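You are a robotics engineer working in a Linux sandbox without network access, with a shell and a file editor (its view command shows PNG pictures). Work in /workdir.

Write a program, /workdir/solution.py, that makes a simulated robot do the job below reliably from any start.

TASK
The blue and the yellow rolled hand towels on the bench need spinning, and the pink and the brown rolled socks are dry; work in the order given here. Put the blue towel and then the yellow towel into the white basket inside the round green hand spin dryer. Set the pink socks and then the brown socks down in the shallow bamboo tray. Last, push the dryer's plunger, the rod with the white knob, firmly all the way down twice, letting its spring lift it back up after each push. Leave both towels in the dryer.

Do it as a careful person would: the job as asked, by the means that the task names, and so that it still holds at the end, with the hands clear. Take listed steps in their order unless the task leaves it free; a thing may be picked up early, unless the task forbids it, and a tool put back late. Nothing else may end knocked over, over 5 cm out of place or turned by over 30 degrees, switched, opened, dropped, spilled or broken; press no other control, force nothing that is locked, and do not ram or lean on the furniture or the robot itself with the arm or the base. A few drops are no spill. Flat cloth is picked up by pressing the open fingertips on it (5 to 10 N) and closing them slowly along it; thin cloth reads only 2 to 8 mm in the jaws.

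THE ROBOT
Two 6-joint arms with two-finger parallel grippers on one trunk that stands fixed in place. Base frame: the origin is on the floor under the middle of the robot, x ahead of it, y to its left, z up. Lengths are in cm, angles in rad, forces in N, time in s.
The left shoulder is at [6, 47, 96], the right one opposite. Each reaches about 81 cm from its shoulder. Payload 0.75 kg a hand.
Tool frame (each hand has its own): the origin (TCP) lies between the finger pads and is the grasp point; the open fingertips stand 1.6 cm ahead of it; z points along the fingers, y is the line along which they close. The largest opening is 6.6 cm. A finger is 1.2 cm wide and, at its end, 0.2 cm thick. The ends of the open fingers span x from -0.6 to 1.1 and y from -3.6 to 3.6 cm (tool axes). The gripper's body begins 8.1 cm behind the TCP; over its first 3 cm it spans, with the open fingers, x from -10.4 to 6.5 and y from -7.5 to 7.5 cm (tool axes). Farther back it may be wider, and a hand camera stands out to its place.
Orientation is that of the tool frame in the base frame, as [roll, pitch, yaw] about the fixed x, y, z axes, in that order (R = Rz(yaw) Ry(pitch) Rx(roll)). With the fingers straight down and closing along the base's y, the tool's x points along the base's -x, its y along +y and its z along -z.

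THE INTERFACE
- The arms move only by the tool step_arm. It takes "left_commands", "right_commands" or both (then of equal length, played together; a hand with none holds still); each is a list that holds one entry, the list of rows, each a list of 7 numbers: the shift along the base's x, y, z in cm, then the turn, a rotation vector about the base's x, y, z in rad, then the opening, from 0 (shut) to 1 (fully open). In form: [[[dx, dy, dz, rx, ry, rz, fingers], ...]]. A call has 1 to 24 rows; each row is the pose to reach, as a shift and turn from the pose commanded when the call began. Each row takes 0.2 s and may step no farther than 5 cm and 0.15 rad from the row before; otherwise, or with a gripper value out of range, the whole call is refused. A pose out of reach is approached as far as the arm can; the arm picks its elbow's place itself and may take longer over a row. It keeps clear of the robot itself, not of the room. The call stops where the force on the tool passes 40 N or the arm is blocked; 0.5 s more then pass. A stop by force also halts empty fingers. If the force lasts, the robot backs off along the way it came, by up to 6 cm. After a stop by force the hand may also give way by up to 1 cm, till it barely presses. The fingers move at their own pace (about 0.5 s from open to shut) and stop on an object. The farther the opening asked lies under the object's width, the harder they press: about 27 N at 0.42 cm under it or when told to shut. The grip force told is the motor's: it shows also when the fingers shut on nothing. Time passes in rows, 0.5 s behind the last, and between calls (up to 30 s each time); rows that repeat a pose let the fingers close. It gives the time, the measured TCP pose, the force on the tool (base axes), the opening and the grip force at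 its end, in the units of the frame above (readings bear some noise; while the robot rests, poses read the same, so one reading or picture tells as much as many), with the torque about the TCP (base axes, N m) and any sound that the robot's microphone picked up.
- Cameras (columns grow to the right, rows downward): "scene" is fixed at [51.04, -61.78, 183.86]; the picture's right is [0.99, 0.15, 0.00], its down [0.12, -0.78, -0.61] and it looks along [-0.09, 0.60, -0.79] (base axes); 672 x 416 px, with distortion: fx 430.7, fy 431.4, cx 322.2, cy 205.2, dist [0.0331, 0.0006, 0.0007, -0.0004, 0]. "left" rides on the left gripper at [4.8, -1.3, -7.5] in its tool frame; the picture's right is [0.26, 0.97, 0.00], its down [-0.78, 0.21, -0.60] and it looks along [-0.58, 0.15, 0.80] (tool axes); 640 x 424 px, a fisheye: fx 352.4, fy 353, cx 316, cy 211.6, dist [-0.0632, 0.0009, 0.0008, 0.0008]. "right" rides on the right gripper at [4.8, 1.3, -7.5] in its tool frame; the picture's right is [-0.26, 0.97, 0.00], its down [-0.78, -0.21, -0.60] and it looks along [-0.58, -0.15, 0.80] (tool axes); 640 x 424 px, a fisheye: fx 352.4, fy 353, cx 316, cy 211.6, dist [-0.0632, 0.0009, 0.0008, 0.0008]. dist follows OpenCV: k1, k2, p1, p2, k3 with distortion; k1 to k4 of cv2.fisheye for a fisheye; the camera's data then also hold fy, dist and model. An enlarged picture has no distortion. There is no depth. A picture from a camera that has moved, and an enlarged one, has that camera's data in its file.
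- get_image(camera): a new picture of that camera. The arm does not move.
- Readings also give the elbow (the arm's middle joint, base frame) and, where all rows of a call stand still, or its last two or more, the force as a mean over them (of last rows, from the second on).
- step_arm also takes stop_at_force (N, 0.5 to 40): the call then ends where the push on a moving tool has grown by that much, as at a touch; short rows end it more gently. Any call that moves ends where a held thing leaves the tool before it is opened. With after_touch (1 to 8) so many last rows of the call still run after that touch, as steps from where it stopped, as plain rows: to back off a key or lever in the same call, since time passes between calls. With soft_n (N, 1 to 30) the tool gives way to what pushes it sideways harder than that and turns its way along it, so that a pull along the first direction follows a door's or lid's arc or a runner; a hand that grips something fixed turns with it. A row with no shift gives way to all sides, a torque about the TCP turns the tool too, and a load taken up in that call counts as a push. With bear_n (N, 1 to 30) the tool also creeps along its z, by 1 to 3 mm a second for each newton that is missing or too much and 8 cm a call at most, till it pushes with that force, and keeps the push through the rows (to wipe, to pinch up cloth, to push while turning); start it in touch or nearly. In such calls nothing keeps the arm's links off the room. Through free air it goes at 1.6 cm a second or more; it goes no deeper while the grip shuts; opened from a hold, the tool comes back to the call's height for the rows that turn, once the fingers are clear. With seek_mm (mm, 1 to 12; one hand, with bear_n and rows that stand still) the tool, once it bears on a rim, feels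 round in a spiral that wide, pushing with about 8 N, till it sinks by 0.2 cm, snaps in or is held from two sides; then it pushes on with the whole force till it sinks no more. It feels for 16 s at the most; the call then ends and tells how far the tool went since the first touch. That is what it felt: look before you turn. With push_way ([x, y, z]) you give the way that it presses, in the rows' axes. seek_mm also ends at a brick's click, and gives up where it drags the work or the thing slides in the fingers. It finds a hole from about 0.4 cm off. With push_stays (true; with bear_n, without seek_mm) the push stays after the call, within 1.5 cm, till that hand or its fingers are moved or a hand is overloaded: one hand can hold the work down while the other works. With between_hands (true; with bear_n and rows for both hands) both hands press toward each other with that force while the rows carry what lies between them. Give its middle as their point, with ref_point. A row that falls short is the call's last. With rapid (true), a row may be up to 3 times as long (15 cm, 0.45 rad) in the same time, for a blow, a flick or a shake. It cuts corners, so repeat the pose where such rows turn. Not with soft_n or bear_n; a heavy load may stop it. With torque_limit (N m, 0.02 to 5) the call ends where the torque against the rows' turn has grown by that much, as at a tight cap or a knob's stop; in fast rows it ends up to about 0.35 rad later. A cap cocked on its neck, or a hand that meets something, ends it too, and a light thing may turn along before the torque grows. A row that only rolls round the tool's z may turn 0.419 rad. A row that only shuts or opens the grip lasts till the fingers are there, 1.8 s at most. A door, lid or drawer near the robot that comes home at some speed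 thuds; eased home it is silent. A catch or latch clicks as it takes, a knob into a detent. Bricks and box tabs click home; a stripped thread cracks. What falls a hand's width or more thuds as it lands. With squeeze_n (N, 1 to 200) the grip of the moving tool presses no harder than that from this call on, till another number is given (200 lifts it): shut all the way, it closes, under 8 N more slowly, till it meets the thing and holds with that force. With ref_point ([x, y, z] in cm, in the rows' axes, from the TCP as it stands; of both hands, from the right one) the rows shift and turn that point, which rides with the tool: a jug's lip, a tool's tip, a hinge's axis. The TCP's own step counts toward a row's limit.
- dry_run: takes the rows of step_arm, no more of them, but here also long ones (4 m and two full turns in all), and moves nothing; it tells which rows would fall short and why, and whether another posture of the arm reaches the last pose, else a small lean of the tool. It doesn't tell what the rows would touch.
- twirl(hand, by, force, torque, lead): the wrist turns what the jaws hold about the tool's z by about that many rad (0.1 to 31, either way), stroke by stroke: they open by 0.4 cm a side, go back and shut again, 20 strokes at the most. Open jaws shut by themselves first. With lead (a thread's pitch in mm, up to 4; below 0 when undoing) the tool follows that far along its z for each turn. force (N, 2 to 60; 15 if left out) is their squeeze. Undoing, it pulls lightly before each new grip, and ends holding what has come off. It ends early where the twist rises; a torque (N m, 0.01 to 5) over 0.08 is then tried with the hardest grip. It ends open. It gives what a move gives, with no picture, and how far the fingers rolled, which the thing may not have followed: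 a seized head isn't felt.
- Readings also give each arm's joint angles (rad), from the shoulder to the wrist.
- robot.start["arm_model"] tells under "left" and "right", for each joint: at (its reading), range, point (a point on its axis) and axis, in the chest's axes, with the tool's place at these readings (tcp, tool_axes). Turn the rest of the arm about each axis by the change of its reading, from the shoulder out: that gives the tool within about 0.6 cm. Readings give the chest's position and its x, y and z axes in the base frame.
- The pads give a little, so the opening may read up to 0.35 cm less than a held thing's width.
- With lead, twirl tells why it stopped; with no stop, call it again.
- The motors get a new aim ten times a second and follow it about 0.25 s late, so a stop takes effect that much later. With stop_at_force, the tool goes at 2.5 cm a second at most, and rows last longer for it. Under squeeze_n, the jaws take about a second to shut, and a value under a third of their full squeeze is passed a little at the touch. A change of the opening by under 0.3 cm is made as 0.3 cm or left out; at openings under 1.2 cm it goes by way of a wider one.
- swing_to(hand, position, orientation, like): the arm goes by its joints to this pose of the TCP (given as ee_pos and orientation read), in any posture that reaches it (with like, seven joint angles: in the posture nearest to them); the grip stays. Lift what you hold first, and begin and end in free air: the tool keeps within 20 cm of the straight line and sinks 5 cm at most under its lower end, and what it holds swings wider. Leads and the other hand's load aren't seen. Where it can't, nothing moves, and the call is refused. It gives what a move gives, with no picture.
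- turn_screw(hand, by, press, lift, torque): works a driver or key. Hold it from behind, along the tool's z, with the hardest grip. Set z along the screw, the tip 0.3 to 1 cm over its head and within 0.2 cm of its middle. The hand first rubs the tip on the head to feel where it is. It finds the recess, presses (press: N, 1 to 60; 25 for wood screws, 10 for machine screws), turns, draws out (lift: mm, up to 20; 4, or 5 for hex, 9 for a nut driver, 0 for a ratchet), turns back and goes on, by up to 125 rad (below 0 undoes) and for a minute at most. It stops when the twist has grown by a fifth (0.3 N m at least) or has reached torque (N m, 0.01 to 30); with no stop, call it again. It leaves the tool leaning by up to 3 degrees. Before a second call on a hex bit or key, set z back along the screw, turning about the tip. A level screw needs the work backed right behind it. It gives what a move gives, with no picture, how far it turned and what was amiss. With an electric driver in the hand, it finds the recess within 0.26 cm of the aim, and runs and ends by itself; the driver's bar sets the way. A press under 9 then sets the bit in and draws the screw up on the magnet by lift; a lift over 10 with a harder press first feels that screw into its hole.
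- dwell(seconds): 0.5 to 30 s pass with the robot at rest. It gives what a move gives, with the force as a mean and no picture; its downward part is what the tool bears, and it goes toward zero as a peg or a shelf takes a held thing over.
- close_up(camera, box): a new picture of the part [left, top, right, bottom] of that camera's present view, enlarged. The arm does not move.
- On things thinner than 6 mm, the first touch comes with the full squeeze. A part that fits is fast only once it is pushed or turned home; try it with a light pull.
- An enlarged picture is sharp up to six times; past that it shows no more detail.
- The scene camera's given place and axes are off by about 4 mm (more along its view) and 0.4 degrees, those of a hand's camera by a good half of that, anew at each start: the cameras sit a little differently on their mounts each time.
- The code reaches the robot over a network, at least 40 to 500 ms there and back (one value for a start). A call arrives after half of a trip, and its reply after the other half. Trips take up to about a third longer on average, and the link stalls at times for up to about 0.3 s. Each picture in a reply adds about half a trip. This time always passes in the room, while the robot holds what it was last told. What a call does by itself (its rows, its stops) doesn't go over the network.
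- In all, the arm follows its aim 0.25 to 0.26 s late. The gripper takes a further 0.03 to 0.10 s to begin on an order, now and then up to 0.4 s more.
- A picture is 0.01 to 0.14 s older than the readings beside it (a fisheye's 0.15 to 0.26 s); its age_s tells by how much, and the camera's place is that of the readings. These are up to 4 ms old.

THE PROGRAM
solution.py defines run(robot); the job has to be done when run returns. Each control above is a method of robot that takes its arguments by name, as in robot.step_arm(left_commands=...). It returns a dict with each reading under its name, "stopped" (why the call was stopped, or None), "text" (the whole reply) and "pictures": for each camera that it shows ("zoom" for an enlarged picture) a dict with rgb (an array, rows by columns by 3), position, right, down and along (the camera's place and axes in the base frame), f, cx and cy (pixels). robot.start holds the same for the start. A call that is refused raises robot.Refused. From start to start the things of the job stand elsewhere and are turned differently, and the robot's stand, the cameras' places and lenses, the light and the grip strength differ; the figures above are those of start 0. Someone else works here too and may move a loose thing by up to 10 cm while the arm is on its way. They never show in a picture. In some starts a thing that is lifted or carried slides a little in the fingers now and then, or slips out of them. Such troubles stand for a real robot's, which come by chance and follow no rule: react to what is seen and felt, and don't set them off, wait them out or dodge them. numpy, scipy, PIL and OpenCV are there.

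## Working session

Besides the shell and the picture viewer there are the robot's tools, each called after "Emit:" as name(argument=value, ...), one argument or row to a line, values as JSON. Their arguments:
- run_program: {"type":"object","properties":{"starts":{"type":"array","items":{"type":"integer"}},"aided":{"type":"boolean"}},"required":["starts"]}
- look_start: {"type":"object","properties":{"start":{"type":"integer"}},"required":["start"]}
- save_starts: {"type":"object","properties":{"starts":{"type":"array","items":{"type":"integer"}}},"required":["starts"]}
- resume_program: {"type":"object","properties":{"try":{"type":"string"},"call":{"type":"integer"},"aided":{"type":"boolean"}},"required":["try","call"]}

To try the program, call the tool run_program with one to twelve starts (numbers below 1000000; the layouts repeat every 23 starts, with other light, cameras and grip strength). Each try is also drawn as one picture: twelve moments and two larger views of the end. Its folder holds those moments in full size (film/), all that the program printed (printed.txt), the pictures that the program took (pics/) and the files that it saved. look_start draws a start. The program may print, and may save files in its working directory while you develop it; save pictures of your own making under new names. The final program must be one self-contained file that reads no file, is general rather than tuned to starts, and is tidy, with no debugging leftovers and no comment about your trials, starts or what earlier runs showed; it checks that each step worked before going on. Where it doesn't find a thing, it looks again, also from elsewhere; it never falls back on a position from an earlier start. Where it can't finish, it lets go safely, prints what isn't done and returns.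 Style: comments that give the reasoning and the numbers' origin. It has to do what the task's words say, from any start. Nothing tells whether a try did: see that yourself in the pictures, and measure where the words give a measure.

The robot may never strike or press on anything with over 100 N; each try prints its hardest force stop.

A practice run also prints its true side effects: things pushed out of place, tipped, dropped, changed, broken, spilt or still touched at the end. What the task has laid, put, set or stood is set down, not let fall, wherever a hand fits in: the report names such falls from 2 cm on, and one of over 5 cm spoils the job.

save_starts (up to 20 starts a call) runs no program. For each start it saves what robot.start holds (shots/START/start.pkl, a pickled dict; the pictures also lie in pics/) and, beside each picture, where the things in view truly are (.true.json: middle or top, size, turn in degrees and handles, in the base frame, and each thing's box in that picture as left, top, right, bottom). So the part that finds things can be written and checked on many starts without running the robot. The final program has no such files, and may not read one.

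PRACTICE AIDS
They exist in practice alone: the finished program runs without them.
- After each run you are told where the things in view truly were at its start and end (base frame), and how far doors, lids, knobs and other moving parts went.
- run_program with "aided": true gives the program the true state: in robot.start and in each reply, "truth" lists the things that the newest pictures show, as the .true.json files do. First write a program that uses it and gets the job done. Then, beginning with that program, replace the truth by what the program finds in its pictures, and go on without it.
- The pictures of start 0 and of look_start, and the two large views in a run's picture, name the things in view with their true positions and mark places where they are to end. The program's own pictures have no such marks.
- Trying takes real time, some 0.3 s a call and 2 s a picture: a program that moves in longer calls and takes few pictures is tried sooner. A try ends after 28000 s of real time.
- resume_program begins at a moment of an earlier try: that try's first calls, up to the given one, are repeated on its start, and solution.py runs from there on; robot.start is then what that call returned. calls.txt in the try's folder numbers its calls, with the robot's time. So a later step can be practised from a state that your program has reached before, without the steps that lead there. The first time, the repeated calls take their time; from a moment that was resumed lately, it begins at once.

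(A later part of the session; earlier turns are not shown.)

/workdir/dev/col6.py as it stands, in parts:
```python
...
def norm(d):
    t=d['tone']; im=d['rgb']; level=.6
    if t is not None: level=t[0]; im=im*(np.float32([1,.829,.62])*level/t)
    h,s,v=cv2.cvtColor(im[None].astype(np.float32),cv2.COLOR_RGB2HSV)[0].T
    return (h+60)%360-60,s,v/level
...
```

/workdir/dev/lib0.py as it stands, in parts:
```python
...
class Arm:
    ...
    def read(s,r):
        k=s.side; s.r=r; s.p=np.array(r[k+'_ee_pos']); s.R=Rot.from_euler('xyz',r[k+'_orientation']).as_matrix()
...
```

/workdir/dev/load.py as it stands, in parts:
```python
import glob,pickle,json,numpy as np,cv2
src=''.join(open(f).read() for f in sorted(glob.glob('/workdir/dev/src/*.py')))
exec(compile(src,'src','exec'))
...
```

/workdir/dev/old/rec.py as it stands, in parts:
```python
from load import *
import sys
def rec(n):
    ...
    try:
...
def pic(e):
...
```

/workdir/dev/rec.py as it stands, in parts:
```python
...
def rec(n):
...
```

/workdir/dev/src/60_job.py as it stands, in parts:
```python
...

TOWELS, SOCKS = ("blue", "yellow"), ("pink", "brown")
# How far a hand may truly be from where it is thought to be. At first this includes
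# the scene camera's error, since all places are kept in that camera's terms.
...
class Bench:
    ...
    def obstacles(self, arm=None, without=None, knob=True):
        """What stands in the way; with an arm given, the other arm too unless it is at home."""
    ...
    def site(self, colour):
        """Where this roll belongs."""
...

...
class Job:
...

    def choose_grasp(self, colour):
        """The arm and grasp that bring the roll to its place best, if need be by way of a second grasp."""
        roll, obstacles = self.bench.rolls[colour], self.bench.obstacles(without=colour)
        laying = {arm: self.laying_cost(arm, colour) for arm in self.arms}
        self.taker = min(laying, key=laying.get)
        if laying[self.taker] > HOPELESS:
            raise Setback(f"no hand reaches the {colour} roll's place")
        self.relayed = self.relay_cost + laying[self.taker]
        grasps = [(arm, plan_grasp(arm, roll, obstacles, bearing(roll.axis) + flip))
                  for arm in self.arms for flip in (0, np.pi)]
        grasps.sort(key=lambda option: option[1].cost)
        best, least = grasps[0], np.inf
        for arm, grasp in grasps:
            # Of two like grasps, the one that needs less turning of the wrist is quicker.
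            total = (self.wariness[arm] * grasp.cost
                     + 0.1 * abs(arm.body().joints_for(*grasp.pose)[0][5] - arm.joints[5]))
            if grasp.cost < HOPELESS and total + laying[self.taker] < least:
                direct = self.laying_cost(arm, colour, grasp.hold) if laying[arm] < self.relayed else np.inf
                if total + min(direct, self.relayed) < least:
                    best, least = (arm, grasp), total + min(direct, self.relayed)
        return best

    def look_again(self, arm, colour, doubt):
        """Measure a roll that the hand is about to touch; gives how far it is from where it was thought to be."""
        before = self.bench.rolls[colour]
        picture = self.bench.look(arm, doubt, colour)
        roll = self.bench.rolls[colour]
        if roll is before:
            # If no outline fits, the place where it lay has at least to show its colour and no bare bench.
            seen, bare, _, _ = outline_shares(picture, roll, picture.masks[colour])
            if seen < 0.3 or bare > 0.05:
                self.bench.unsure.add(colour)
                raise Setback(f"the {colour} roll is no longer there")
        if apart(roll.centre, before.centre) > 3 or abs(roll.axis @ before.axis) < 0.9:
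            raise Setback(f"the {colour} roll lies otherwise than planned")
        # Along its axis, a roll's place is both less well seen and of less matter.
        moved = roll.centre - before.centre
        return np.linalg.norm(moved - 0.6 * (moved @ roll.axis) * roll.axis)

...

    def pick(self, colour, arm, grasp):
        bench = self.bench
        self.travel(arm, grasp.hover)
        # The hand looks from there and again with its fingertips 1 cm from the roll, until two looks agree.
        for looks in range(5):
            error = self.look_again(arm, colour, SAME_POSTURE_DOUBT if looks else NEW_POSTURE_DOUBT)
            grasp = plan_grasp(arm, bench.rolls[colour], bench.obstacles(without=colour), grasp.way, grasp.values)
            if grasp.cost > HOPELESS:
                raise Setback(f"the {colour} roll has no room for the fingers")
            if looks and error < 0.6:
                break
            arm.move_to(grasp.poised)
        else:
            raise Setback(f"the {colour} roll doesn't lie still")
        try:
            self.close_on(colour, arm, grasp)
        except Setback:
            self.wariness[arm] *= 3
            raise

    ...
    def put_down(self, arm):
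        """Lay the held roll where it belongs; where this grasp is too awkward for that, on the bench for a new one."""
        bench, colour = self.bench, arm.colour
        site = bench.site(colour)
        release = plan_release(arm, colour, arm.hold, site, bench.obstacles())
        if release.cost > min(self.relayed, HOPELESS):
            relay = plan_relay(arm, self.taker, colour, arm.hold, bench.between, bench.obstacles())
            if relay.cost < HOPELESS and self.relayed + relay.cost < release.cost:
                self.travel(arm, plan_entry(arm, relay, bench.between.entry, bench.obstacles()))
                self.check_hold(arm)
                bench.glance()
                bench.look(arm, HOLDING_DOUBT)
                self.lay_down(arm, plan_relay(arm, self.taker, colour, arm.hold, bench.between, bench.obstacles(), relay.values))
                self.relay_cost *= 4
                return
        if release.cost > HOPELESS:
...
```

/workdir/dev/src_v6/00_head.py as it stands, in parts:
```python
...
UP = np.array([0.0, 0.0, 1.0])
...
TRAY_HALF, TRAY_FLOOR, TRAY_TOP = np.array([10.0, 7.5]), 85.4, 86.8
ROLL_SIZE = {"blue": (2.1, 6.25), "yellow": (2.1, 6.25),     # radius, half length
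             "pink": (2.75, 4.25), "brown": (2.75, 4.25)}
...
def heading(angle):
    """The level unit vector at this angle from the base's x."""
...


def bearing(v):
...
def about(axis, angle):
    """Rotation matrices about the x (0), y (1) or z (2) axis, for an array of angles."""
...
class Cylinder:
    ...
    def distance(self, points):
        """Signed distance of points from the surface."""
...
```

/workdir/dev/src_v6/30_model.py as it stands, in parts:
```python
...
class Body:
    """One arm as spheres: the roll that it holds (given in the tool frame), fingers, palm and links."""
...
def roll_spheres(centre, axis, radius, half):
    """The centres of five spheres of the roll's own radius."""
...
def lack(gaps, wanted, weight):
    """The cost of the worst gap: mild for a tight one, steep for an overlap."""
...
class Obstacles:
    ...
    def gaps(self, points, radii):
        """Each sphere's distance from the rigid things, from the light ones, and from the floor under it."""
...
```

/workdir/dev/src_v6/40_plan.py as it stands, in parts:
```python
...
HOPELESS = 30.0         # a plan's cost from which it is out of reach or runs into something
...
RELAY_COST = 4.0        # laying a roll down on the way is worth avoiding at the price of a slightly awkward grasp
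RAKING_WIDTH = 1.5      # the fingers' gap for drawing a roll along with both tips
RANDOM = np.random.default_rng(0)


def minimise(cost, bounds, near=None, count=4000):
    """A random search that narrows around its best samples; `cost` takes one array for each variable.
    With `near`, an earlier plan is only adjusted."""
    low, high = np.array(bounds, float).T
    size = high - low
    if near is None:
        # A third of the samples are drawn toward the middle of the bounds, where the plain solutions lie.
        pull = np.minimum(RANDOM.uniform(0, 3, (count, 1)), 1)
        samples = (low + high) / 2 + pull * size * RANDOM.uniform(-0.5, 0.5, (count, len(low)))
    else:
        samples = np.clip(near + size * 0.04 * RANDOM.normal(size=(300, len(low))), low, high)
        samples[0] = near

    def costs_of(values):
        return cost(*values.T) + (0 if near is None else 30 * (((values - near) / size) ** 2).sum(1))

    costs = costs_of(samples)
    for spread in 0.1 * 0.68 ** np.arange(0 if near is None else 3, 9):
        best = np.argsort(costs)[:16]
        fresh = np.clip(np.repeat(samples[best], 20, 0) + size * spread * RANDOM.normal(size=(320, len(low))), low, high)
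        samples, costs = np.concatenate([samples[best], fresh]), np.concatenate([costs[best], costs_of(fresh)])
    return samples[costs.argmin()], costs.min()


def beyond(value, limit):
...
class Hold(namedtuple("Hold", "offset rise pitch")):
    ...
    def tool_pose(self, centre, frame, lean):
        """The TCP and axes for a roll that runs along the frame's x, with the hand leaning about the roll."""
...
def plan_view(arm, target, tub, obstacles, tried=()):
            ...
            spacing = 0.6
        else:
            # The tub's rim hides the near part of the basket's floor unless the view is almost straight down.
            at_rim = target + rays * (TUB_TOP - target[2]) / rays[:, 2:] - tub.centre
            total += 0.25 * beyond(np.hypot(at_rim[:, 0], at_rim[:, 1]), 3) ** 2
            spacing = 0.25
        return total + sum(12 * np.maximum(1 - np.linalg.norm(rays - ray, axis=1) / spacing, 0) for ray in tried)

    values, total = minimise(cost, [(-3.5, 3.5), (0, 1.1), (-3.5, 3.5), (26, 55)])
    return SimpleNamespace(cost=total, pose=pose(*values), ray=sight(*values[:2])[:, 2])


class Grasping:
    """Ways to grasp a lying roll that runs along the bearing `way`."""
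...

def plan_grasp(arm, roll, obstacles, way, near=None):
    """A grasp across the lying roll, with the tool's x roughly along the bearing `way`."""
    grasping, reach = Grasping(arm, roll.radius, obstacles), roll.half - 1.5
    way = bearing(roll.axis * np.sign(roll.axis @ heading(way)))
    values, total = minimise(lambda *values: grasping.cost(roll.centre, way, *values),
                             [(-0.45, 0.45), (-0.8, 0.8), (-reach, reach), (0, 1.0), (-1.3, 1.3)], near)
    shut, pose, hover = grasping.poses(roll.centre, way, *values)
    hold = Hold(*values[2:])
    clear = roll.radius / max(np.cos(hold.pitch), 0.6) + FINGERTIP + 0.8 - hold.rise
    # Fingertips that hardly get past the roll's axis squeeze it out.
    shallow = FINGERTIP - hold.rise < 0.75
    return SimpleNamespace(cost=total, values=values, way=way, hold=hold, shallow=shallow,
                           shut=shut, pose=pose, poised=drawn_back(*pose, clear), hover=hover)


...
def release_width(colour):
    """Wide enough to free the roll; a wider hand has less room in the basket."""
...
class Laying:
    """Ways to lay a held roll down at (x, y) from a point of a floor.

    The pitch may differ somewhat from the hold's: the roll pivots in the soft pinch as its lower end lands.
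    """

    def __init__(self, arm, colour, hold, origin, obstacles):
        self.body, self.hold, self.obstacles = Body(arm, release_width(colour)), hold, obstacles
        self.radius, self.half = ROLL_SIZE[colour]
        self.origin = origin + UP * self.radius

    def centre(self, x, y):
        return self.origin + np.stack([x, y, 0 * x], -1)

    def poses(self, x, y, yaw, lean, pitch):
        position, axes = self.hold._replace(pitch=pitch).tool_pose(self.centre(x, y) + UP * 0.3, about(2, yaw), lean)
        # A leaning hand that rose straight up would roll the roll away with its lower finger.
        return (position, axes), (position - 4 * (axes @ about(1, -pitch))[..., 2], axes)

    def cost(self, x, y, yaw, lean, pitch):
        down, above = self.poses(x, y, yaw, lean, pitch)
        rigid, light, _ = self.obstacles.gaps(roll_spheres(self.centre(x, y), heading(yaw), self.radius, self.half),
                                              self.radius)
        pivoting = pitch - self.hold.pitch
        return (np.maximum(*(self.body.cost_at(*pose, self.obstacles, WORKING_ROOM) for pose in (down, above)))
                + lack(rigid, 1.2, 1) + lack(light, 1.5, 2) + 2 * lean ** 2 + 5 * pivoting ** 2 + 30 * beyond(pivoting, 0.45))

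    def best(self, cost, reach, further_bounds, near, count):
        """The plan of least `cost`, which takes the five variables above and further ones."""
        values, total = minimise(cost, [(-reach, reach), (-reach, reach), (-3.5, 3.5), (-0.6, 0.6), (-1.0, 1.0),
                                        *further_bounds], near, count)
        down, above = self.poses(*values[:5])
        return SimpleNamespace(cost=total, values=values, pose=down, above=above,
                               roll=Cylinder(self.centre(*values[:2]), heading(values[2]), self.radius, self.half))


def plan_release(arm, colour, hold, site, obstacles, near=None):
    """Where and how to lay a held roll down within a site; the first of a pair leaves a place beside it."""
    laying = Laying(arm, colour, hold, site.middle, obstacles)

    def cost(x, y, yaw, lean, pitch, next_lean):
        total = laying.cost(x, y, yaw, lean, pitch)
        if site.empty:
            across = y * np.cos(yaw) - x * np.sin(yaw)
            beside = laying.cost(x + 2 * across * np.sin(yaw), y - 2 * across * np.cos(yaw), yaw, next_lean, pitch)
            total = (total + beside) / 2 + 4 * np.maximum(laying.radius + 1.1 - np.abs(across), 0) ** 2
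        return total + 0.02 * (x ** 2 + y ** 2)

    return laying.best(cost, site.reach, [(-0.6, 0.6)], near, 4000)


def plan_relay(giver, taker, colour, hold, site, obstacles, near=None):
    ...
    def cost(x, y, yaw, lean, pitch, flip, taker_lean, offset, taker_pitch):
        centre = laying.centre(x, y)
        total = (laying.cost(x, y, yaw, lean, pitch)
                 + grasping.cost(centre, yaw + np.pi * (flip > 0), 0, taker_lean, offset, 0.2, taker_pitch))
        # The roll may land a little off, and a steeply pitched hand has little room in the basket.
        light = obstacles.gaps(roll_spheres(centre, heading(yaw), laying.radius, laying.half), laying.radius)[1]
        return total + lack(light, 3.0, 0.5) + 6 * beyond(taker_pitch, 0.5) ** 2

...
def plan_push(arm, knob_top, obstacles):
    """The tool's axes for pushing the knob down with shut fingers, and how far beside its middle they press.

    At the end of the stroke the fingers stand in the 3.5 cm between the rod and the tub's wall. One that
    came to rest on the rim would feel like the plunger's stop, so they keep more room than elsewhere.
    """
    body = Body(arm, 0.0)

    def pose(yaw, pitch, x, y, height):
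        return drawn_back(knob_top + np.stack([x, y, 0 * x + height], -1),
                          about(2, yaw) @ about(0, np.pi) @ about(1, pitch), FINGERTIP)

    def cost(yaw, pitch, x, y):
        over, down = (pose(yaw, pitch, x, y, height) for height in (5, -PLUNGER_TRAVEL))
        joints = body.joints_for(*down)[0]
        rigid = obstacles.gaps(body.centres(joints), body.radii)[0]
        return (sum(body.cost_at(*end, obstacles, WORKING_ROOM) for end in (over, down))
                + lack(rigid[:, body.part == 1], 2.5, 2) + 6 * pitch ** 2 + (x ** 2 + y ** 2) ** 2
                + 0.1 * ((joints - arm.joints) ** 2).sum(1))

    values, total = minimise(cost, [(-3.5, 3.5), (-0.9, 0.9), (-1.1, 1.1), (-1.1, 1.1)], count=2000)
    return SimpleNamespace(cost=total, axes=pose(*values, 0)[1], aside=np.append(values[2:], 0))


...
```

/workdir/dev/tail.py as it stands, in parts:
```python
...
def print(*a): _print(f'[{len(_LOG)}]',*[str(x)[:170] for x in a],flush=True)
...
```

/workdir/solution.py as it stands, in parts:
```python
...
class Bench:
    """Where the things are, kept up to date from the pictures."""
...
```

```bash
cd /workdir/dev; python3 - <<'E'
def sub(p,*pairs):
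    p='/workdir/dev/src/'+p; s=open(p).read()
    for a,b in zip(pairs[::2],pairs[1::2]):
        assert s.count(a)==1,(a,s.count(a)); s=s.replace(a,b)
    open(p,'w').write(s)
open('/workdir/dev/ed.py','w').write('''def sub(p,*pairs):
    p='/workdir/dev/src/'+p; s=open(p).read()
    for a,b in zip(pairs[::2],pairs[1::2]):
        assert s.count(a)==1,(a,s.count(a)); s=s.replace(a,b)
    open(p,'w').write(s)
''')
sub('40_plan.py',
'''RANDOM = np.random.default_rng(0)
''','''ANY_ANGLE = (-np.pi, np.pi)
RANDOM = np.random.default_rng(0)
''',
'''    size = high - low
    if near is None:''','''    size = high - low
    least, most = np.array([(-np.inf, np.inf) if bound is ANY_ANGLE else bound for bound in bounds]).T
    if near is None:''',
'''RANDOM.normal(size=(300, len(low))), low, high)''','''RANDOM.normal(size=(300, len(low))), least, most)''',
'''        fresh = np.clip(np.repeat(samples[best], 20, 0) + size * spread * RANDOM.normal(size=(320, len(low))), low, high)
''','''        fresh = np.repeat(samples[best], 20, 0) + size * spread * RANDOM.normal(size=(320, len(low)))
        fresh = np.clip(fresh, least, most)
''',
'''[(-3.5, 3.5), (0, 1.1), (-3.5, 3.5), (26, 55)]''','''[ANY_ANGLE, (0, 1.1), ANY_ANGLE, (26, 55)]''',
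'''[(-3.5, 3.5), (-0.9, 0.9), (-1.1, 1.1), (-1.1, 1.1)]''','''[ANY_ANGLE, (-0.9, 0.9), (-1.1, 1.1), (-1.1, 1.1)]''',
'''def plan_grasp(arm, roll, obstacles, way, near=None):
    """A grasp across the lying roll, with the tool's x roughly along the bearing `way`."""
    grasping, reach = Grasping(arm, roll.radius, obstacles), roll.half - 1.5
    way = bearing(roll.axis * np.sign(roll.axis @ heading(way)))
    values, total = minimise(lambda *values: grasping.cost(roll.centre, way, *values),
                             [(-0.45, 0.45), (-0.8, 0.8), (-reach, reach), (0, 1.0), (-1.3, 1.3)], near)
''','''def cramping(offset, pitch):
    """About what a hold adds to the cost of a release in the basket, whose rim leaves a pitched hand little room."""
    return 15 * beyond(pitch, 0.6) ** 2 + 3 * np.abs(pitch * offset)


def plan_grasp(arm, roll, obstacles, way, for_basket, near=None):
    """A grasp across the lying roll, with the tool's x roughly along the bearing `way`."""
    grasping, reach = Grasping(arm, roll.radius, obstacles), roll.half - 1.5
    way = bearing(roll.axis * np.sign(roll.axis @ heading(way)))

    def cost(skew, lean, offset, rise, pitch):
        return grasping.cost(roll.centre, way, skew, lean, offset, rise, pitch) + for_basket * cramping(offset, pitch)

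    values, _ = minimise(cost, [(-0.45, 0.45), (-0.8, 0.8), (-reach, reach), (0, 1.0), (-1.3, 1.3)], near)
''',
'''    return SimpleNamespace(cost=total, values=values, way=way, hold=hold, shallow=shallow,
''','''    return SimpleNamespace(cost=grasping.cost(roll.centre, way, *values), values=values, way=way, hold=hold, shallow=shallow,
''',
'''    """Ways to lay a held roll down at (x, y) from a point of a floor.

    The pitch may differ somewhat from the hold's: the roll pivots in the soft pinch as its lower end lands.
    """

    def __init__(self, arm, colour, hold, origin, obstacles):
        self.body, self.hold, self.obstacles = Body(arm, release_width(colour)), hold, obstacles
        self.radius, self.half = ROLL_SIZE[colour]
        self.origin = origin + UP * self.radius

    def centre(self, x, y):
        return self.origin + np.stack([x, y, 0 * x], -1)

    def poses(self, x, y, yaw, lean, pitch):
        position, axes = self.hold._replace(pitch=pitch).tool_pose(self.centre(x, y) + UP * 0.3, about(2, yaw), lean)
''','''    """Ways to lay a held roll down at (x, y) from a point of a floor, or `lift` above that.

    The pitch may differ somewhat from the hold's: the roll pivots in the soft pinch as its lower end lands.
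    """

    def __init__(self, arm, colour, hold, origin, obstacles):
        self.body, self.hold, self.obstacles = Body(arm, release_width(colour)), hold, obstacles
        self.radius, self.half = ROLL_SIZE[colour]
        self.origin = origin + UP * self.radius

    def centre(self, x, y, lift=0):
        return self.origin + np.stack([x, y, 0 * x + lift], -1)

    def poses(self, x, y, yaw, lean, pitch, lift=0):
        position, axes = self.hold._replace(pitch=pitch).tool_pose(self.centre(x, y, lift + 0.3), about(2, yaw), lean)
''',
'''    def cost(self, x, y, yaw, lean, pitch):
        down, above = self.poses(x, y, yaw, lean, pitch)
        rigid, light, _ = self.obstacles.gaps(roll_spheres(self.centre(x, y), heading(yaw), self.radius, self.half),
                                              self.radius)
''','''    def cost(self, x, y, yaw, lean, pitch, lift=0):
        down, above = self.poses(x, y, yaw, lean, pitch, lift)
        rigid, light, _ = self.obstacles.gaps(roll_spheres(self.centre(x, y, lift), heading(yaw), self.radius, self.half),
                                              self.radius)
''',
'''    def best(self, cost, reach, further_bounds, near, count):
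        """The plan of least `cost`, which takes the five variables above and further ones."""
        values, total = minimise(cost, [(-reach, reach), (-reach, reach), (-3.5, 3.5), (-0.6, 0.6), (-1.0, 1.0),
                                        *further_bounds], near, count)
        down, above = self.poses(*values[:5])
''','''    def best(self, cost, reach, further_bounds, near, count, lift=0):
        """The plan of least `cost`, which takes the five variables above and further ones."""
        values, total = minimise(cost, [(-reach, reach), (-reach, reach), ANY_ANGLE, (-0.6, 0.6), (-1.0, 1.0),
                                        *further_bounds], near, count)
        down, above = self.poses(*values[:5], lift)
''',
'''    return laying.best(cost, site.reach, [(-0.6, 0.6)], near, 4000)
''','''    def piling_cost(x, y, yaw, lean, pitch, _):
        # Right across the first towel, the second one only tips until an end lies on the floor.
        under = min(obstacles.rolls, key=lambda roll: roll.distance(site.middle))
        return (laying.cost(x, y, yaw, lean, pitch, PILING_LIFT) + PILING_COST + 4 * (heading(yaw) @ under.axis) ** 2
                + 0.3 * np.maximum(under.distance(laying.centre(x, y)), 0) ** 2)

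    plans = [laying.best(cost, site.reach, [(-0.6, 0.6)], near, 4000)]
    if colour in TOWELS and not site.empty and plans[0].cost > PILING_COST:
        plans.append(laying.best(piling_cost, site.reach, [(-0.6, 0.6)], None, 4000, PILING_LIFT))
    return min(plans, key=lambda plan: plan.cost)
''',
'''        # The roll may land a little off, and a steeply pitched hand has little room in the basket.
''','''        # The roll may land a little off.
''',
'''lack(light, 3.0, 0.5) + 6 * beyond(taker_pitch, 0.5) ** 2''','''lack(light, 3.0, 0.5) + (colour in TOWELS) * cramping(offset, taker_pitch)''',
'''RAKING_WIDTH = 1.5 ''','''# Where the hand finds no room beside the first towel, the second is laid on it, lightly pressed into it.
PILING_COST, PILING_LIFT = 16.0, 3.5
RAKING_WIDTH = 1.5 ''',
)
sub('00_head.py','''ROLL_SIZE = {"blue"''','''TOWELS, SOCKS = ("blue", "yellow"), ("pink", "brown")
ROLL_SIZE = {"blue"''')
sub('60_job.py','''TOWELS, SOCKS = ("blue", "yellow"), ("pink", "brown")
''','',
'''        grasps = [(arm, plan_grasp(arm, roll, obstacles, bearing(roll.axis) + flip))
                  for arm in self.arms for flip in (0, np.pi)]
''','''        grasps = [(arm, self.grasp_for(arm, colour, bearing(roll.axis) + flip)) for arm in self.arms for flip in (0, np.pi)]
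''',
'''        roll, obstacles = self.bench.rolls[colour], self.bench.obstacles(without=colour)
        laying =''','''        roll = self.bench.rolls[colour]
        laying =''',
'''    def choose_grasp(self, colour):''','''    def grasp_for(self, arm, colour, way, near=None):
        return plan_grasp(arm, self.bench.rolls[colour], self.bench.obstacles(without=colour), way,
                          colour in TOWELS and arm is self.taker, near)

    def choose_grasp(self, colour):''',
'''            grasp = plan_grasp(arm, bench.rolls[colour], bench.obstacles(without=colour), grasp.way, grasp.values)
''','''            grasp = self.grasp_for(arm, colour, grasp.way, grasp.values)
''',
'''    def pick(self, colour, arm, grasp):
        bench = self.bench
''','''    def pick(self, colour, arm, grasp):
''',
'''            if relay.cost < HOPELESS and self.relayed + relay.cost < release.cost:''',
'''            if relay.cost < HOPELESS and min(self.relayed + relay.cost, HOPELESS) < release.cost:''',
)
E
(BAD=1 TW=1 python3 t10.py 0 16 20 > o1.txt &  BAD=1 TW=1 python3 t10.py 17 10 5 > o2.txt; wait); echo; cut -c1-230 o1.txt; echo; cut -c1-230 o2.txt
```

```text
0 bl 3s r c3 k-5 l22 p-47 o-0.0 u0.6(b0.0 r5.0 l5.6 f0.1 e0.6)> |put c3 3,-2 l17 p-23(b0.0 r2.0 l9.0 f0.6 e0.9)>>> view c2 14>
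0 ye 2s l c0 k-0 l-1 p-29 o0.3 u0.2(b0.0 r8.6 l4.0 f0.6 e0.9)>> |RELAY(96) c2 -12,0 l15 p-39(b0.0 r5.3 l6.8 f0.4 e1.3)>>>
0 ye 3s r c1 k-0 l-6 p-44 o0.0 u0.2(b0.0 r2.8 l5.9 f0.5 e0.8)>> |put c4 -1,3 l-17 p-22(b0.0 r1.9 l0.5 f0.2 e0.7)>>> view c2 14>
16 bl 4s r c3 k-6 l18 p-46 o0.0 u0.5(b0.0 r5.7 l7.6 f0.2 e0.6)> |put c3 3,-2 l17 p-24(b0.0 r2.0 l9.0 f0.5 e0.9)>>> view c2 14>
16 ye 2s l c1 k-1 l7 p-39 o0.4 u0.2(b0.0 r5.8 l4.0 f0.4 e0.8)>> |RELAY(94) c4 -12,2 l10 p-23(b0.0 r5.3 l6.2 f0.5 e1.2)>>>
16 ye 3s r c2 k1 l-8 p-49 o0.0 u0.2(b0.0 r2.8 l4.9 f0.4 e0.7)>> |put c4 -1,3 l-16 p-23(b0.0 r1.9 l0.3 f0.3 e0.8)>>> view c2 14>
20 bl 4s r c0 k-2 l5 p-16 o0.0 u0.2(b0.0 r2.9 l2.5 f0.4 e1.3)> |put c1 -3,1 l18 p-15(b0.0 r2.4 l9.0 f0.2 e1.6)>>> view c0 6>
20 ye 2s r c93 k-0 l-36 p20 o-2.6 u1.0(b0.0 r-3.1 l9.0 f0.1 e0.6)> |put c5 3,0 l-8 p-7(b0.0 r1.4 l0.8 f1.4 e1.7)>>> view c0 5>

17 bl 3s l c0 k-0 l0 p-15 o0.2 u0.2(b0.0 r8.9 l0.9 f0.6 e0.9)> |RELAY(110) c6 -12,-4 l10 p-27(b0.0 r4.2 l2.9 f0.5 e1.3)>>>
17 bl 4s r c4 k1 l-21 p-53 o-0.0 u0.5(b0.0 r2.5 l2.2 f0.1 e0.6)>> |put c3 0,3 l-20 p-27(b0.0 r1.7 l7.2 f0.4 e1.1)>>> view c1 13>
17 ye 2s l c1 k2 l9 p-44 o1.0 u0.3(b0.0 r9.0 l1.2 f0.4 e0.8)>> |RELAY(100) c7 -12,-2 l-11 p-22(b0.0 r7.4 l4.5 f0.5 e0.8)>>>
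17 ye 3s r c3 k-0 l-12 p-57 o0.0 u0.2(b0.0 r2.3 l2.4 f0.3 e0.6)>> |put c6 3,-2 l13 p-31(b0.0 r1.5 l0.1 f0.5 e1.0)>>[1.1@59s0,3.0 OV0.0 L14]> view c1 13>
10 bl 3s r c4 k-6 l30 p-24 o0.0 u0.9(b0.0 r2.9 l3.5 f0.0 e0.7)> |put c1 1,3 l-17 p-14(b0.0 r2.4 l9.0 f0.9 e1.4)>>> view c0 12>
10 ye 2s l c1 k1 l-6 p-51 o0.6 u0.2(b0.0 r9.0 l2.1 f0.5 e0.8)>> |RELAY(336) c1 -12,5 l13 p-49(b0.0 r6.5 l9.0 f0.6 e0.9)>>>
10 ye 3s r c1 k-1 l-6 p-32 o0.0 u0.3(b0.0 r3.5 l9.0 f0.4 e0.9)>> |put c2 -0,-3 l17 p-15(b0.0 r2.3 l0.5 f0.3 e1.2)>>> view c1 12>
5 bl 3s r c0 k-0 l0 p-0 o-0.0 u0.2(b0.0 r6.1 l6.1 f0.6 e1.1)> |put c2 -1,3 l-17 p-11(b0.0 r2.2 l7.7 f0.2 e1.7)>>> view c0 12>
5 ye 3s r c12 k13 l-43 p-53 o0.1 u1.0(b0.0 r1.1 l5.6 f-0.0 e0.6)> |put c3 2,-3 l17 p-27(b0.0 r2.0 l0.6 f1.0 e1.9)>>> view c1 12>
```

```bash
cd /workdir/dev; cat > t45.py <<'E'
from rec import *
D=[]
for d in sorted(glob.glob('/workdir/runs/0*')):
    n=d.split('/')[-1]
    if int(n[:3])<10: continue
    try: T0,L,N=rec(f"{int(n[:3])}_{n[9:]}")
    except Exception as e: continue
    for e in L:
        if e['control']!='step_arm' or 'push_down' in e['stack']: continue
        sd='left' if 'left_commands' in e['args'] else 'right'; r=e['readings']; q=r[sd+'_joint angles'][3]; F=np.linalg.norm(r[sd+'_wrist_force'])
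        D.append((q,F,bool(e['stopped'])))
        if e['stopped']: print(n,e['n'],'/'.join(e['stack'][-3:]),f'e{q:.2f} F{F:.0f}',e['stopped'][:90])
D=np.array(D)
for a in np.arange(.4,1.3,.1):
    k=(D[:,0]>=a)&(D[:,0]<a+.1)
    if k.any(): print(f'{a:.1f} n{k.sum()}',np.percentile(D[k,1],[50,90,99,100]).round(),D[k,2].sum())
E
python3 t45.py
```

```text
013_start0 117 lay_down/settle_at/move_to e0.64 F36 stopped in row 4 (left hand): the force on the tool passed its limit at 40 N (the readings
015_start51 37 lay_down/travel_to/travel e1.69 F8 stopped in row 1 (right hand): the held thing left the tool; the commanded pose is now the
0.4 n17 [16. 31. 33. 33.] 0.0
0.5 n31 [30. 35. 36. 36.] 0.0
0.6 n110 [28. 35. 37. 37.] 1.0
0.7 n274 [23. 33. 36. 38.] 0.0
0.8 n682 [20. 29. 32. 34.] 0.0
0.9 n835 [17. 27. 30. 32.] 0.0
1.0 n452 [18. 25. 29. 30.] 0.0
1.1 n334 [ 9. 24. 27. 28.] 0.0
1.2 n321 [ 9. 23. 25. 26.] 0.0
```

```bash
cd /workdir/dev; python3 - <<'E'
from ed import sub
sub('40_plan.py','[(-0.6, 0.6)], None, 4000, PILING_LIFT)','[(-0.6, 0.6)], near, 4000, PILING_LIFT)')
E
./build.sh dev; cat >> ../solution.py <<'E'

PILING_COST=-1.0
_site=Bench.site
def _s(self,colour):
    s=_site(self,colour)
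    if colour=='blue': s.reach=1.0
    return s
Bench.site=_s
_best=Laying.best
def _b(self,cost,reach,fb,near,count,lift=0):
    r=_best(self,cost,reach,fb,near,count,lift)
    if reach==5.5 and not lift: r.cost+=20
    if reach==1.0: r.cost-=15
    return r
Laying.best=_b
E
```

```text
1785 ../solution.py
```

Emit:
run_program(
  starts=[85,71,76],
  aided=true,
)

```text
start 85: the program ran to its end; ended at 313 s after 162 calls; force stops 1, the hardest at 40 N; side effects: none; picture: runs/019_start85/film.png
truly, at the start (base frame, cm): rolled hand towel middle [44.2, 11.7, 87.1], turned -3.0 degrees; hand spin dryer middle [55.5, -16.3, 95.0], turned -90.0 degrees; rolled hand towel middle [62.5, 11.0, 87.1], turned -88.0 degrees; rolled sock pair middle [51.5, 28.7, 87.7], turned 66.0 degrees; bamboo tray top [67.0, 30.0, 85.4], turned -90.0 degrees; rolled sock pair middle [47.0, 39.5, 87.7], turned -172.0 degrees; spinner plunger middle [55.5, -31.5, 105.5], slid to -0.0 (shut 0.0, open 7.0)
truly, at the end (base frame, cm): rolled hand towel middle [60.7, -17.5, 92.1]; hand spin dryer middle [55.5, -16.3, 95.0], turned -90.0 degrees; rolled hand towel middle [56.3, -9.2, 93.5]; rolled sock pair middle [67.2, 26.8, 88.3]; bamboo tray top [67.0, 30.0, 85.4], turned -90.0 degrees; rolled sock pair middle [66.8, 33.9, 88.3]; spinner plunger middle [55.7, -31.5, 105.5], slid to -0.0 (shut 0.0, open 7.0)
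truly, parts that move: spinner plunger slides from 0 (shut) to 70 (open) mm: -0 at the start, -0 to 70 on the way, -0 at the end; hand spinner basket turns from 0 (shut) to 360 (open) degrees: -0 at the start, -2 to 40744 on the way, 40744 at the end; ultrasonic cleaner start button slides from 0 (shut) to 3 (open) mm: -0 at the start, -0 to -0 on the way, -0 at the end; hot towel cabinet switch turns from -10 (shut) to 10 (open) degrees: -10 at the start, -10 to -10 on the way, -10 at the end; hot towel cabinet door turns from 0 (shut) to 100 (open) degrees: 0 at the start, 0 to 0 on the way, 0 at the end
[162] Done.

start 71: the program ran to its end; ended at 295 s after 131 calls; force stops 2, the hardest at 40 N; side effects: none; picture: runs/019_start71/film.png
truly, at the start (base frame, cm): rolled hand towel middle [31.2, 7.9, 87.1], turned 45.0 degrees; hand spin dryer middle [40.5, -21.3, 95.0], turned -90.0 degrees; rolled hand towel middle [61.8, 2.8, 87.1], turned -126.0 degrees; rolled sock pair middle [33.3, 23.5, 87.7], turned -80.0 degrees; bamboo tray top [52.0, 25.0, 85.4], turned -90.0 degrees; rolled sock pair middle [31.8, 36.6, 87.7], turned -165.0 degrees; spinner plunger middle [40.5, -36.5, 105.5], slid to -0.0 (shut 0.0, open 7.0); hand spinner basket middle [40.5, -20.0, 94.7], turned to -0.0 degrees (shut 0.0, open 360.0); bamboo tray middle [52.0, 25.0, 85.9], turned -90.0 degrees
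truly, at the end (base frame, cm): rolled hand towel middle [35.3, -17.2, 92.1]; hand spin dryer middle [40.4, -21.3, 95.0], turned -90.0 degrees; rolled hand towel middle [36.7, -24.4, 94.4]; rolled sock pair middle [51.6, 28.3, 88.3]; bamboo tray top [52.0, 25.0, 85.4], turned -90.0 degrees; rolled sock pair middle [52.1, 21.0, 88.3]; spinner plunger middle [40.4, -36.5, 105.5], slid to -0.0 (shut 0.0, open 7.0); hand spinner basket middle [40.4, -20.0, 94.7], turned to 37285.1 degrees (shut 0.0, open 360.0); bamboo tray middle [52.0, 25.0, 85.9], turned -90.0 degrees
truly, parts that move: spinner plunger slides from 0 (shut) to 70 (open) mm: -0 at the start, -0 to 70 on the way, -0 at the end; hand spinner basket turns from 0 (shut) to 360 (open) degrees: -0 at the start, -0.4 to 37285.1 on the way, 37285.1 at the end; ultrasonic cleaner start button slides from 0 (shut) to 3 (open) mm: -0 at the start, -0 to -0 on the way, -0 at the end; hot towel cabinet door turns from 0 (shut) to 100 (open) degrees: 0 at the start, 0 to 0 on the way, 0 at the end; hot towel cabinet switch turns from -10 (shut) to 10 (open) degrees: -10 at the start, -10 to -10 on the way, -10 at the end; ultrasonic cleaner lid turns from 0 (shut) to 105 (open) degrees: -0 at the start, -0 to -0 on the way, -0 at the end
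[131] Done.

start 76: the program ran to its end; ended at 261 s after 140 calls; force stops 2, the hardest at 40 N; side effects: hot roll on the floor; picture: runs/019_start76/film.png
truly, at the start (base frame, cm): rolled hand towel middle [42.2, -0.1, 87.1], turned 135.0 degrees; hand spin dryer middle [45.5, -26.3, 95.0], turned -90.0 degrees; rolled hand towel middle [57.1, 4.4, 87.1], turned 82.0 degrees; rolled sock pair middle [38.0, 19.8, 87.7], turned -89.0 degrees; bamboo tray top [57.0, 20.0, 85.4], turned -90.0 degrees; rolled sock pair middle [37.5, 30.6, 87.7], turned -41.0 degrees; spinner plunger middle [45.5, -41.5, 105.5], slid to -0.0 (shut 0.0, open 7.0); hand spinner basket middle [45.5, -25.0, 94.7], turned to -0.0 degrees (shut 0.0, open 360.0)
truly, at the end (base frame, cm): rolled hand towel middle [43.4, -30.2, 92.1]; hand spin dryer middle [45.3, -26.3, 95.0], turned -90.0 degrees; rolled hand towel middle [9.3, 32.3, 2.2]; rolled sock pair middle [57.2, 14.2, 88.3]; bamboo tray top [57.0, 20.0, 85.4], turned -90.0 degrees; rolled sock pair middle [56.6, 23.4, 88.3]; spinner plunger middle [45.4, -41.5, 105.5], slid to -0.0 (shut 0.0, open 7.0); hand spinner basket middle [45.3, -25.0, 94.7], turned to 32995.1 degrees (shut 0.0, open 360.0)
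truly, parts that move: spinner plunger slides from 0 (shut) to 70 (open) mm: -0 at the start, -0 to 70 on the way, -0 at the end; hand spinner basket turns from 0 (shut) to 360 (open) degrees: -0 at the start, -0 to 32995.1 on the way, 32995.1 at the end; hot towel cabinet switch turns from -10 (shut) to 10 (open) degrees: -10 at the start, -10 to -10 on the way, -10 at the end; ultrasonic cleaner start button slides from 0 (shut) to 3 (open) mm: -0 at the start, -0 to -0 on the way, -0 at the end; hot towel cabinet door turns from 0 (shut) to 100 (open) degrees: 0 at the start, 0 to 0 on the way, 0 at the end; ultrasonic cleaner lid turns from 0 (shut) to 105 (open) degrees: -0 at the start, -0 to -0 on the way, -0 at the end
[9] deliver blue: the blue roll is no longer there
[140] Done.
```

```bash
cd /workdir/dev; cat tr.py; python3 tr.py 19_76 40 200 | cut -c1-60,100-200 | tail -50; python3 r.py 19_76 100 200 | cut -c1-150
```

```text
# tr.py RUN a b : true places of rolls, tray, plunger per call (only when changed)
from rec import *
T0,L,N=rec(sys.argv[1]); a,b=int(sys.argv[2]),int(sys.argv[3]); last=None
for e in L:
    if not a<=e['n']<=b or not e['truth']: continue
    o=[]
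    for t in e['truth']:
        if t['name'].startswith('rolled'): o.append(t['name'][7:11]+' '+' '.join(f'{x:.1f}' for x in t['centre']))
        if t['name']=='bamboo tray' and 'top' in t: o.append('tray '+' '.join(f'{x:.1f}' for x in t['top'][:2]))
        if 'spinner' in t['name']: o.append(t['name'][-6:]+f" {t['now']:.1f}")
    if o!=last: print(e['n'],f"{e['readings']['t']:.1f}",' | '.join(o))
    last=o
44 91.6 hand 46.0 -26.0 92.1 | hand 38.1 -1.2 95.8 | sock 38.5 30.6 87.7 | lunger -0.0 | basket 0.1
47 94.6 hand 46.0 -26.0 92.1 | hand 38.0 -0.5 91.3 | sock 38.5 30.6 87.7 | lunger -0.0 | basket 0.1
48 96.0 hand 46.0 -26.0 92.1 | hand 38.1 -0.5 87.3 | sock 38.5 30.6 87.7 | lunger -0.0 | basket 0.1
49 97.0 hand 46.0 -26.0 92.1 | hand 38.3 -0.5 87.2 | sock 38.5 30.6 87.7 | lunger -0.0 | basket 0.1
58 121.1 hand 46.0 -26.0 92.1 | hand 38.4 -0.6 87.2 | sock 37.5 30.6 87.7 | lunger -0.0 | basket 0.1
59 123.0 hand 46.0 -26.0 92.1 | hand 37.9 -1.2 95.2 | sock 37.5 30.6 87.7 | lunger -0.0 | basket 0.1
60 129.2 hand 46.0 -26.0 92.1 | hand 45.6 -25.1 110.0 | sock 37.5 30.6 87.7 | lunger -0.0 | basket 0.1
61 129.2 hand 46.0 -26.0 92.1 | hand 45.6 -25.2 110.0 | sock 37.5 30.6 87.7 | lunger -0.0 | basket 0.1
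63 132.2 hand 46.0 -26.0 92.1 | hand 44.8 -24.6 100.4 | sock 37.5 30.6 87.7 | lunger -0.0 | basket 0.1
64 133.9 hand 46.0 -26.0 92.1 | hand 44.9 -24.8 96.2 | sock 37.5 30.6 87.7 | lunger -0.0 | basket 0.1
65 135.8 hand 45.5 -25.3 92.1 | hand 43.3 -22.6 94.8 | sock 37.5 30.6 87.7 | lunger -0.0 | basket 0.1
66 137.4 hand 45.4 -25.3 92.1 | hand 43.1 -22.7 94.8 | sock 37.5 30.6 87.7 | lunger -0.0 | basket 0.1
67 138.9 hand 45.4 -25.3 92.1 | hand 43.1 -22.6 94.8 | sock 37.5 30.6 87.7 | lunger -0.0 | basket 0.1
79 162.2 hand 45.4 -25.3 92.1 | hand 43.1 -22.6 94.8 | sock 37.5 30.6 87.7 | lunger -0.0 | basket 0.1
80 164.1 hand 45.4 -25.3 92.1 | hand 43.1 -22.6 94.8 | sock 37.5 30.6 87.7 | lunger -0.0 | basket 0.1
81 166.6 hand 45.4 -25.3 92.1 | hand 43.1 -22.6 94.8 | sock 37.5 30.6 87.7 | lunger -0.0 | basket 0.1
83 166.6 hand 45.4 -25.3 92.1 | hand 43.1 -22.6 94.8 | sock 37.5 30.6 87.7 | lunger -0.0 | basket 0.1
84 169.3 hand 45.4 -25.3 92.1 | hand 43.1 -22.6 94.8 | sock 37.5 30.6 87.7 | lunger -0.0 | basket 0.1
85 170.7 hand 45.4 -25.3 92.1 | hand 43.1 -22.6 94.8 | sock 37.5 30.6 87.7 | lunger -0.0 | basket 0.1
86 171.8 hand 45.4 -25.3 92.1 | hand 43.1 -22.6 94.8 | sock 37.5 30.6 87.7 | lunger -0.0 | basket 0.1
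99 192.4 hand 45.4 -25.3 92.1 | hand 43.1 -22.6 94.8 | sock 37.3 30.7 87.9 | lunger -0.0 | basket 0.1
100 194.2 hand 45.4 -25.3 92.1 | hand 43.1 -22.6 94.8 | sock 37.5 30.8 96.3 | lunger -0.0 | basket 0.1
101 196.6 hand 45.4 -25.3 92.1 | hand 43.1 -22.6 94.8 | sock 56.1 23.4 96.9 | lunger -0.0 | basket 0.1
102 196.6 hand 45.4 -25.3 92.1 | hand 43.1 -22.6 94.8 | sock 56.2 23.4 96.9 | lunger -0.0 | basket 0.1
103 196.6 hand 45.4 -25.3 92.1 | hand 43.1 -22.6 94.8 | sock 56.2 23.4 97.0 | lunger -0.0 | basket 0.1
104 199.3 hand 45.4 -25.3 92.1 | hand 43.1 -22.6 94.8 | sock 56.6 23.1 92.7 | lunger -0.0 | basket 0.1
105 200.7 hand 45.4 -25.3 92.1 | hand 43.1 -22.6 94.8 | sock 56.5 22.7 88.9 | lunger -0.0 | basket 0.1
106 202.3 hand 45.4 -25.3 92.1 | hand 43.1 -22.6 94.8 | sock 56.7 23.1 88.3 | lunger -0.0 | basket 0.1
107 203.9 hand 45.4 -25.3 92.1 | hand 43.1 -22.6 94.8 | sock 56.6 23.4 88.3 | lunger -0.0 | basket 0.1
117 224.9 hand 49.4 -30.0 92.0 | hand 52.8 -26.6 98.6 | sock 56.6 23.4 88.3 | lunger 4.3 | basket 4500.1
118 226.2 hand 51.7 -27.5 92.2 | hand 33.6 9.5 108.8 | sock 56.6 23.4 88.3 | lunger 5.0 | basket 7024.6
119 227.4 hand 39.3 -22.0 92.1 | hand 17.8 22.1 4.8 | sock 56.6 23.4 88.3 | lunger 6.0 | basket 9339.1
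120 228.5 hand 41.9 -19.2 92.2 | hand 9.3 32.3 2.2 | sock 57.6 23.4 88.3 | lunger 6.4 | basket 11087.7
121 229.5 hand 49.8 -29.5 92.2 | hand 9.3 32.3 2.2 | sock 57.6 23.4 88.3 | lunger 6.8 | basket 12708.5
122 230.5 hand 43.4 -30.4 92.1 | hand 9.3 32.3 2.2 | sock 57.6 23.4 88.3 | lunger 7.0 | basket 14070.4
123 232.4 hand 48.7 -20.3 92.1 | hand 9.3 32.3 2.2 | sock 57.6 23.4 88.3 | lunger 6.0 | basket 15658.6
124 234.9 hand 45.1 -30.6 92.1 | hand 9.3 32.3 2.2 | sock 57.6 23.4 88.3 | lunger -0.0 | basket 16592.5
125 237.1 hand 41.8 -21.0 92.1 | hand 9.3 32.3 2.2 | sock 57.6 23.4 88.3 | lunger -0.0 | basket 16816.5
126 237.1 hand 41.7 -21.0 92.1 | hand 9.3 32.3 2.2 | sock 57.6 23.4 88.3 | lunger -0.0 | basket 16817.4
127 240.6 hand 41.7 -21.1 92.1 | hand 9.3 32.3 2.2 | sock 57.6 23.4 88.3 | lunger -0.0 | basket 16817.6
129 245.1 hand 48.8 -18.9 92.7 | hand 9.3 32.3 2.2 | sock 57.6 23.4 88.3 | lunger 4.3 | basket 21390.0
130 246.3 hand 38.6 -26.7 92.3 | hand 9.3 32.3 2.2 | sock 57.6 23.4 88.3 | lunger 5.1 | basket 24022.0
131 247.5 hand 38.5 -26.0 92.2 | hand 9.3 32.3 2.2 | sock 57.6 23.4 88.3 | lunger 6.1 | basket 26513.3
132 248.6 hand 39.4 -22.9 92.2 | hand 9.3 32.3 2.2 | sock 57.6 23.4 88.3 | lunger 6.5 | basket 28267.0
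133 249.6 hand 48.6 -19.8 92.2 | hand 9.3 32.3 2.2 | sock 57.6 23.4 88.3 | lunger 6.8 | basket 29592.7
134 250.6 hand 50.7 -23.3 92.2 | hand 9.3 32.3 2.2 | sock 57.6 23.4 88.3 | lunger 7.0 | basket 30624.1
135 252.4 hand 49.5 -28.4 92.2 | hand 9.3 32.3 2.2 | sock 57.6 23.4 88.3 | lunger 5.9 | basket 31992.0
136 254.9 hand 46.6 -19.6 92.1 | hand 9.3 32.3 2.2 | sock 57.6 23.4 88.3 | lunger -0.0 | basket 32821.5
137 256.9 hand 43.4 -30.2 92.1 | hand 9.3 32.3 2.2 | sock 57.6 23.4 88.3 | lunger -0.0 | basket 32994.7
138 256.9 hand 43.4 -30.2 92.1 | hand 9.3 32.3 2.2 | sock 57.6 23.4 88.3 | lunger -0.0 | basket 32995.1
100 194s pick/close_on/move_to lx6 at 37.3 31.8 96.1 w2.3 F 0 -1 -10
101 197s travel/travel_to/travel lx7 at 56.2 24.6 96.8 w2.3 F -23 9 -7
102 197s put_down/glance/scene_picture tray(56.60 21.00 1.57)
103 197s put_down/look/hand_picture l shift -0.4 0.8 0.0 twist 2.3 -2.9 -1.9 pi(57.4 17.2)
104 199s lay_down/travel_to/travel lx3 at 56.5 24.5 92.5 w2.3 F 4 -1 6
105 201s lay_down/settle_at/move_to lx4 at 56.4 24.0 88.7 w2.3 F 3 -0 4
106 202s put_down/lay_down/set_fingers lx1 at 56.4 24.1 88.6 w6.5 F -4 2 3
107 204s put_down/lay_down/move_to lx5 at 56.4 24.9 92.3 w6.5 F 1 -1 -8
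108 207s travel/travel_to/travel lx7 at 50.6 24.9 108.9 w6.5 F 2 -1 -7
109 207s inspect/look/hand_picture l shift 0.1 1.0 0.0 twist 6.3 -2.8 -0.0 pi(57.2 16.8) br(56.8 26.3) unsure= tray(57.00 23.20 1.56)
110 207s locate/glance/scene_picture
111 207s pump/glance/scene_picture
112 214s travel/go_home/travel lx10 at 30.2 48.0 116.0 w6.5 F 11 -2 7
113 216s travel/travel_to/travel rx11 at 46.2 -40.9 113.8 w6.6 F -18 -1 -12
114 216s find_knob/look/hand_picture r shift 0.2 0.9 0.0 twist -1.6 -1.6 -0.1
115 220s pump/push_down/set_fingers rx1 at 46.4 -41.3 113.9 w0.0 F -10 -1 -6
116 222s push_down/settle_at/move_to rx4 at 45.7 -41.2 110.4 w0.0 F 19 2 10
117 225s pump/push_down/press_down rx13 at 45.3 -41.3 105.0 w0.0 F 12 1 22
118 226s pump/push_down/press_down rx3 at 45.3 -41.3 104.2 w0.0 F 10 1 23
119 227s pump/push_down/press_down rx3 at 45.3 -41.3 103.2 w0.0 F 8 0 25
120 228s pump/push_down/press_down rx2 at 45.3 -41.3 102.8 w0.0 F 6 -1 26
121 230s pump/push_down/press_down rx2 at 45.3 -41.3 102.4 w0.0 F 6 0 27
122 230s pump/push_down/press_down rx2 at 45.3 -41.3 102.2 w0.0 F 8 -1 35
123 232s pump/push_down/press_down rx7 at 45.3 -41.3 103.3 w0.1 F -8 0 10 STOP
124 235s pump/settle_at/move_to rx9 at 46.0 -40.9 112.9 w0.0 F -19 -2 -13
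125 237s _run_code/pump/set_fingers rx1 at 46.0 -40.8 112.8 w6.6 F 0 -0 -0
126 237s find_knob/look/hand_picture r shift 0.3 0.9 0.0 twist -1.6 -2.2 -0.3
127 241s pump/push_down/set_fingers rx1 at 46.0 -40.9 112.8 w0.0 F 4 1 4
128 242s push_down/settle_at/move_to rx3 at 45.7 -41.5 110.6 w0.0 F 20 2 10
129 245s pump/push_down/press_down rx13 at 45.6 -41.6 105.0 w0.0 F 14 0 22
130 246s pump/push_down/press_down rx3 at 45.5 -41.6 104.1 w0.0 F 11 -1 24
131 248s pump/push_down/press_down rx3 at 45.5 -41.6 103.1 w0.0 F 10 -0 25
132 249s pump/push_down/press_down rx2 at 45.5 -41.6 102.7 w0.0 F 8 0 26
133 250s pump/push_down/press_down rx2 at 45.6 -41.6 102.4 w0.0 F 7 -1 26
134 251s pump/push_down/press_down rx2 at 45.5 -41.6 102.2 w0.0 F 10 -1 33
135 252s pump/push_down/press_down rx7 at 45.5 -41.6 103.3 w0.1 F -9 0 10 STOP
136 255s pump/settle_at/move_to rx9 at 45.9 -40.7 112.8 w0.0 F -19 -2 -13
137 257s _run_code/pump/set_fingers rx1 at 45.8 -40.6 112.9 w6.6 F 5 1 5
138 257s find_knob/look/hand_picture r shift 0.3 0.9 0.0 twist -1.7 -2.2 -0.2
139 257s _run_code/glance/scene_picture
140 261s withdraw/go_home/travel rx11 at 30.1 -46.1 115.8 w6.6 F 10 1 9
```

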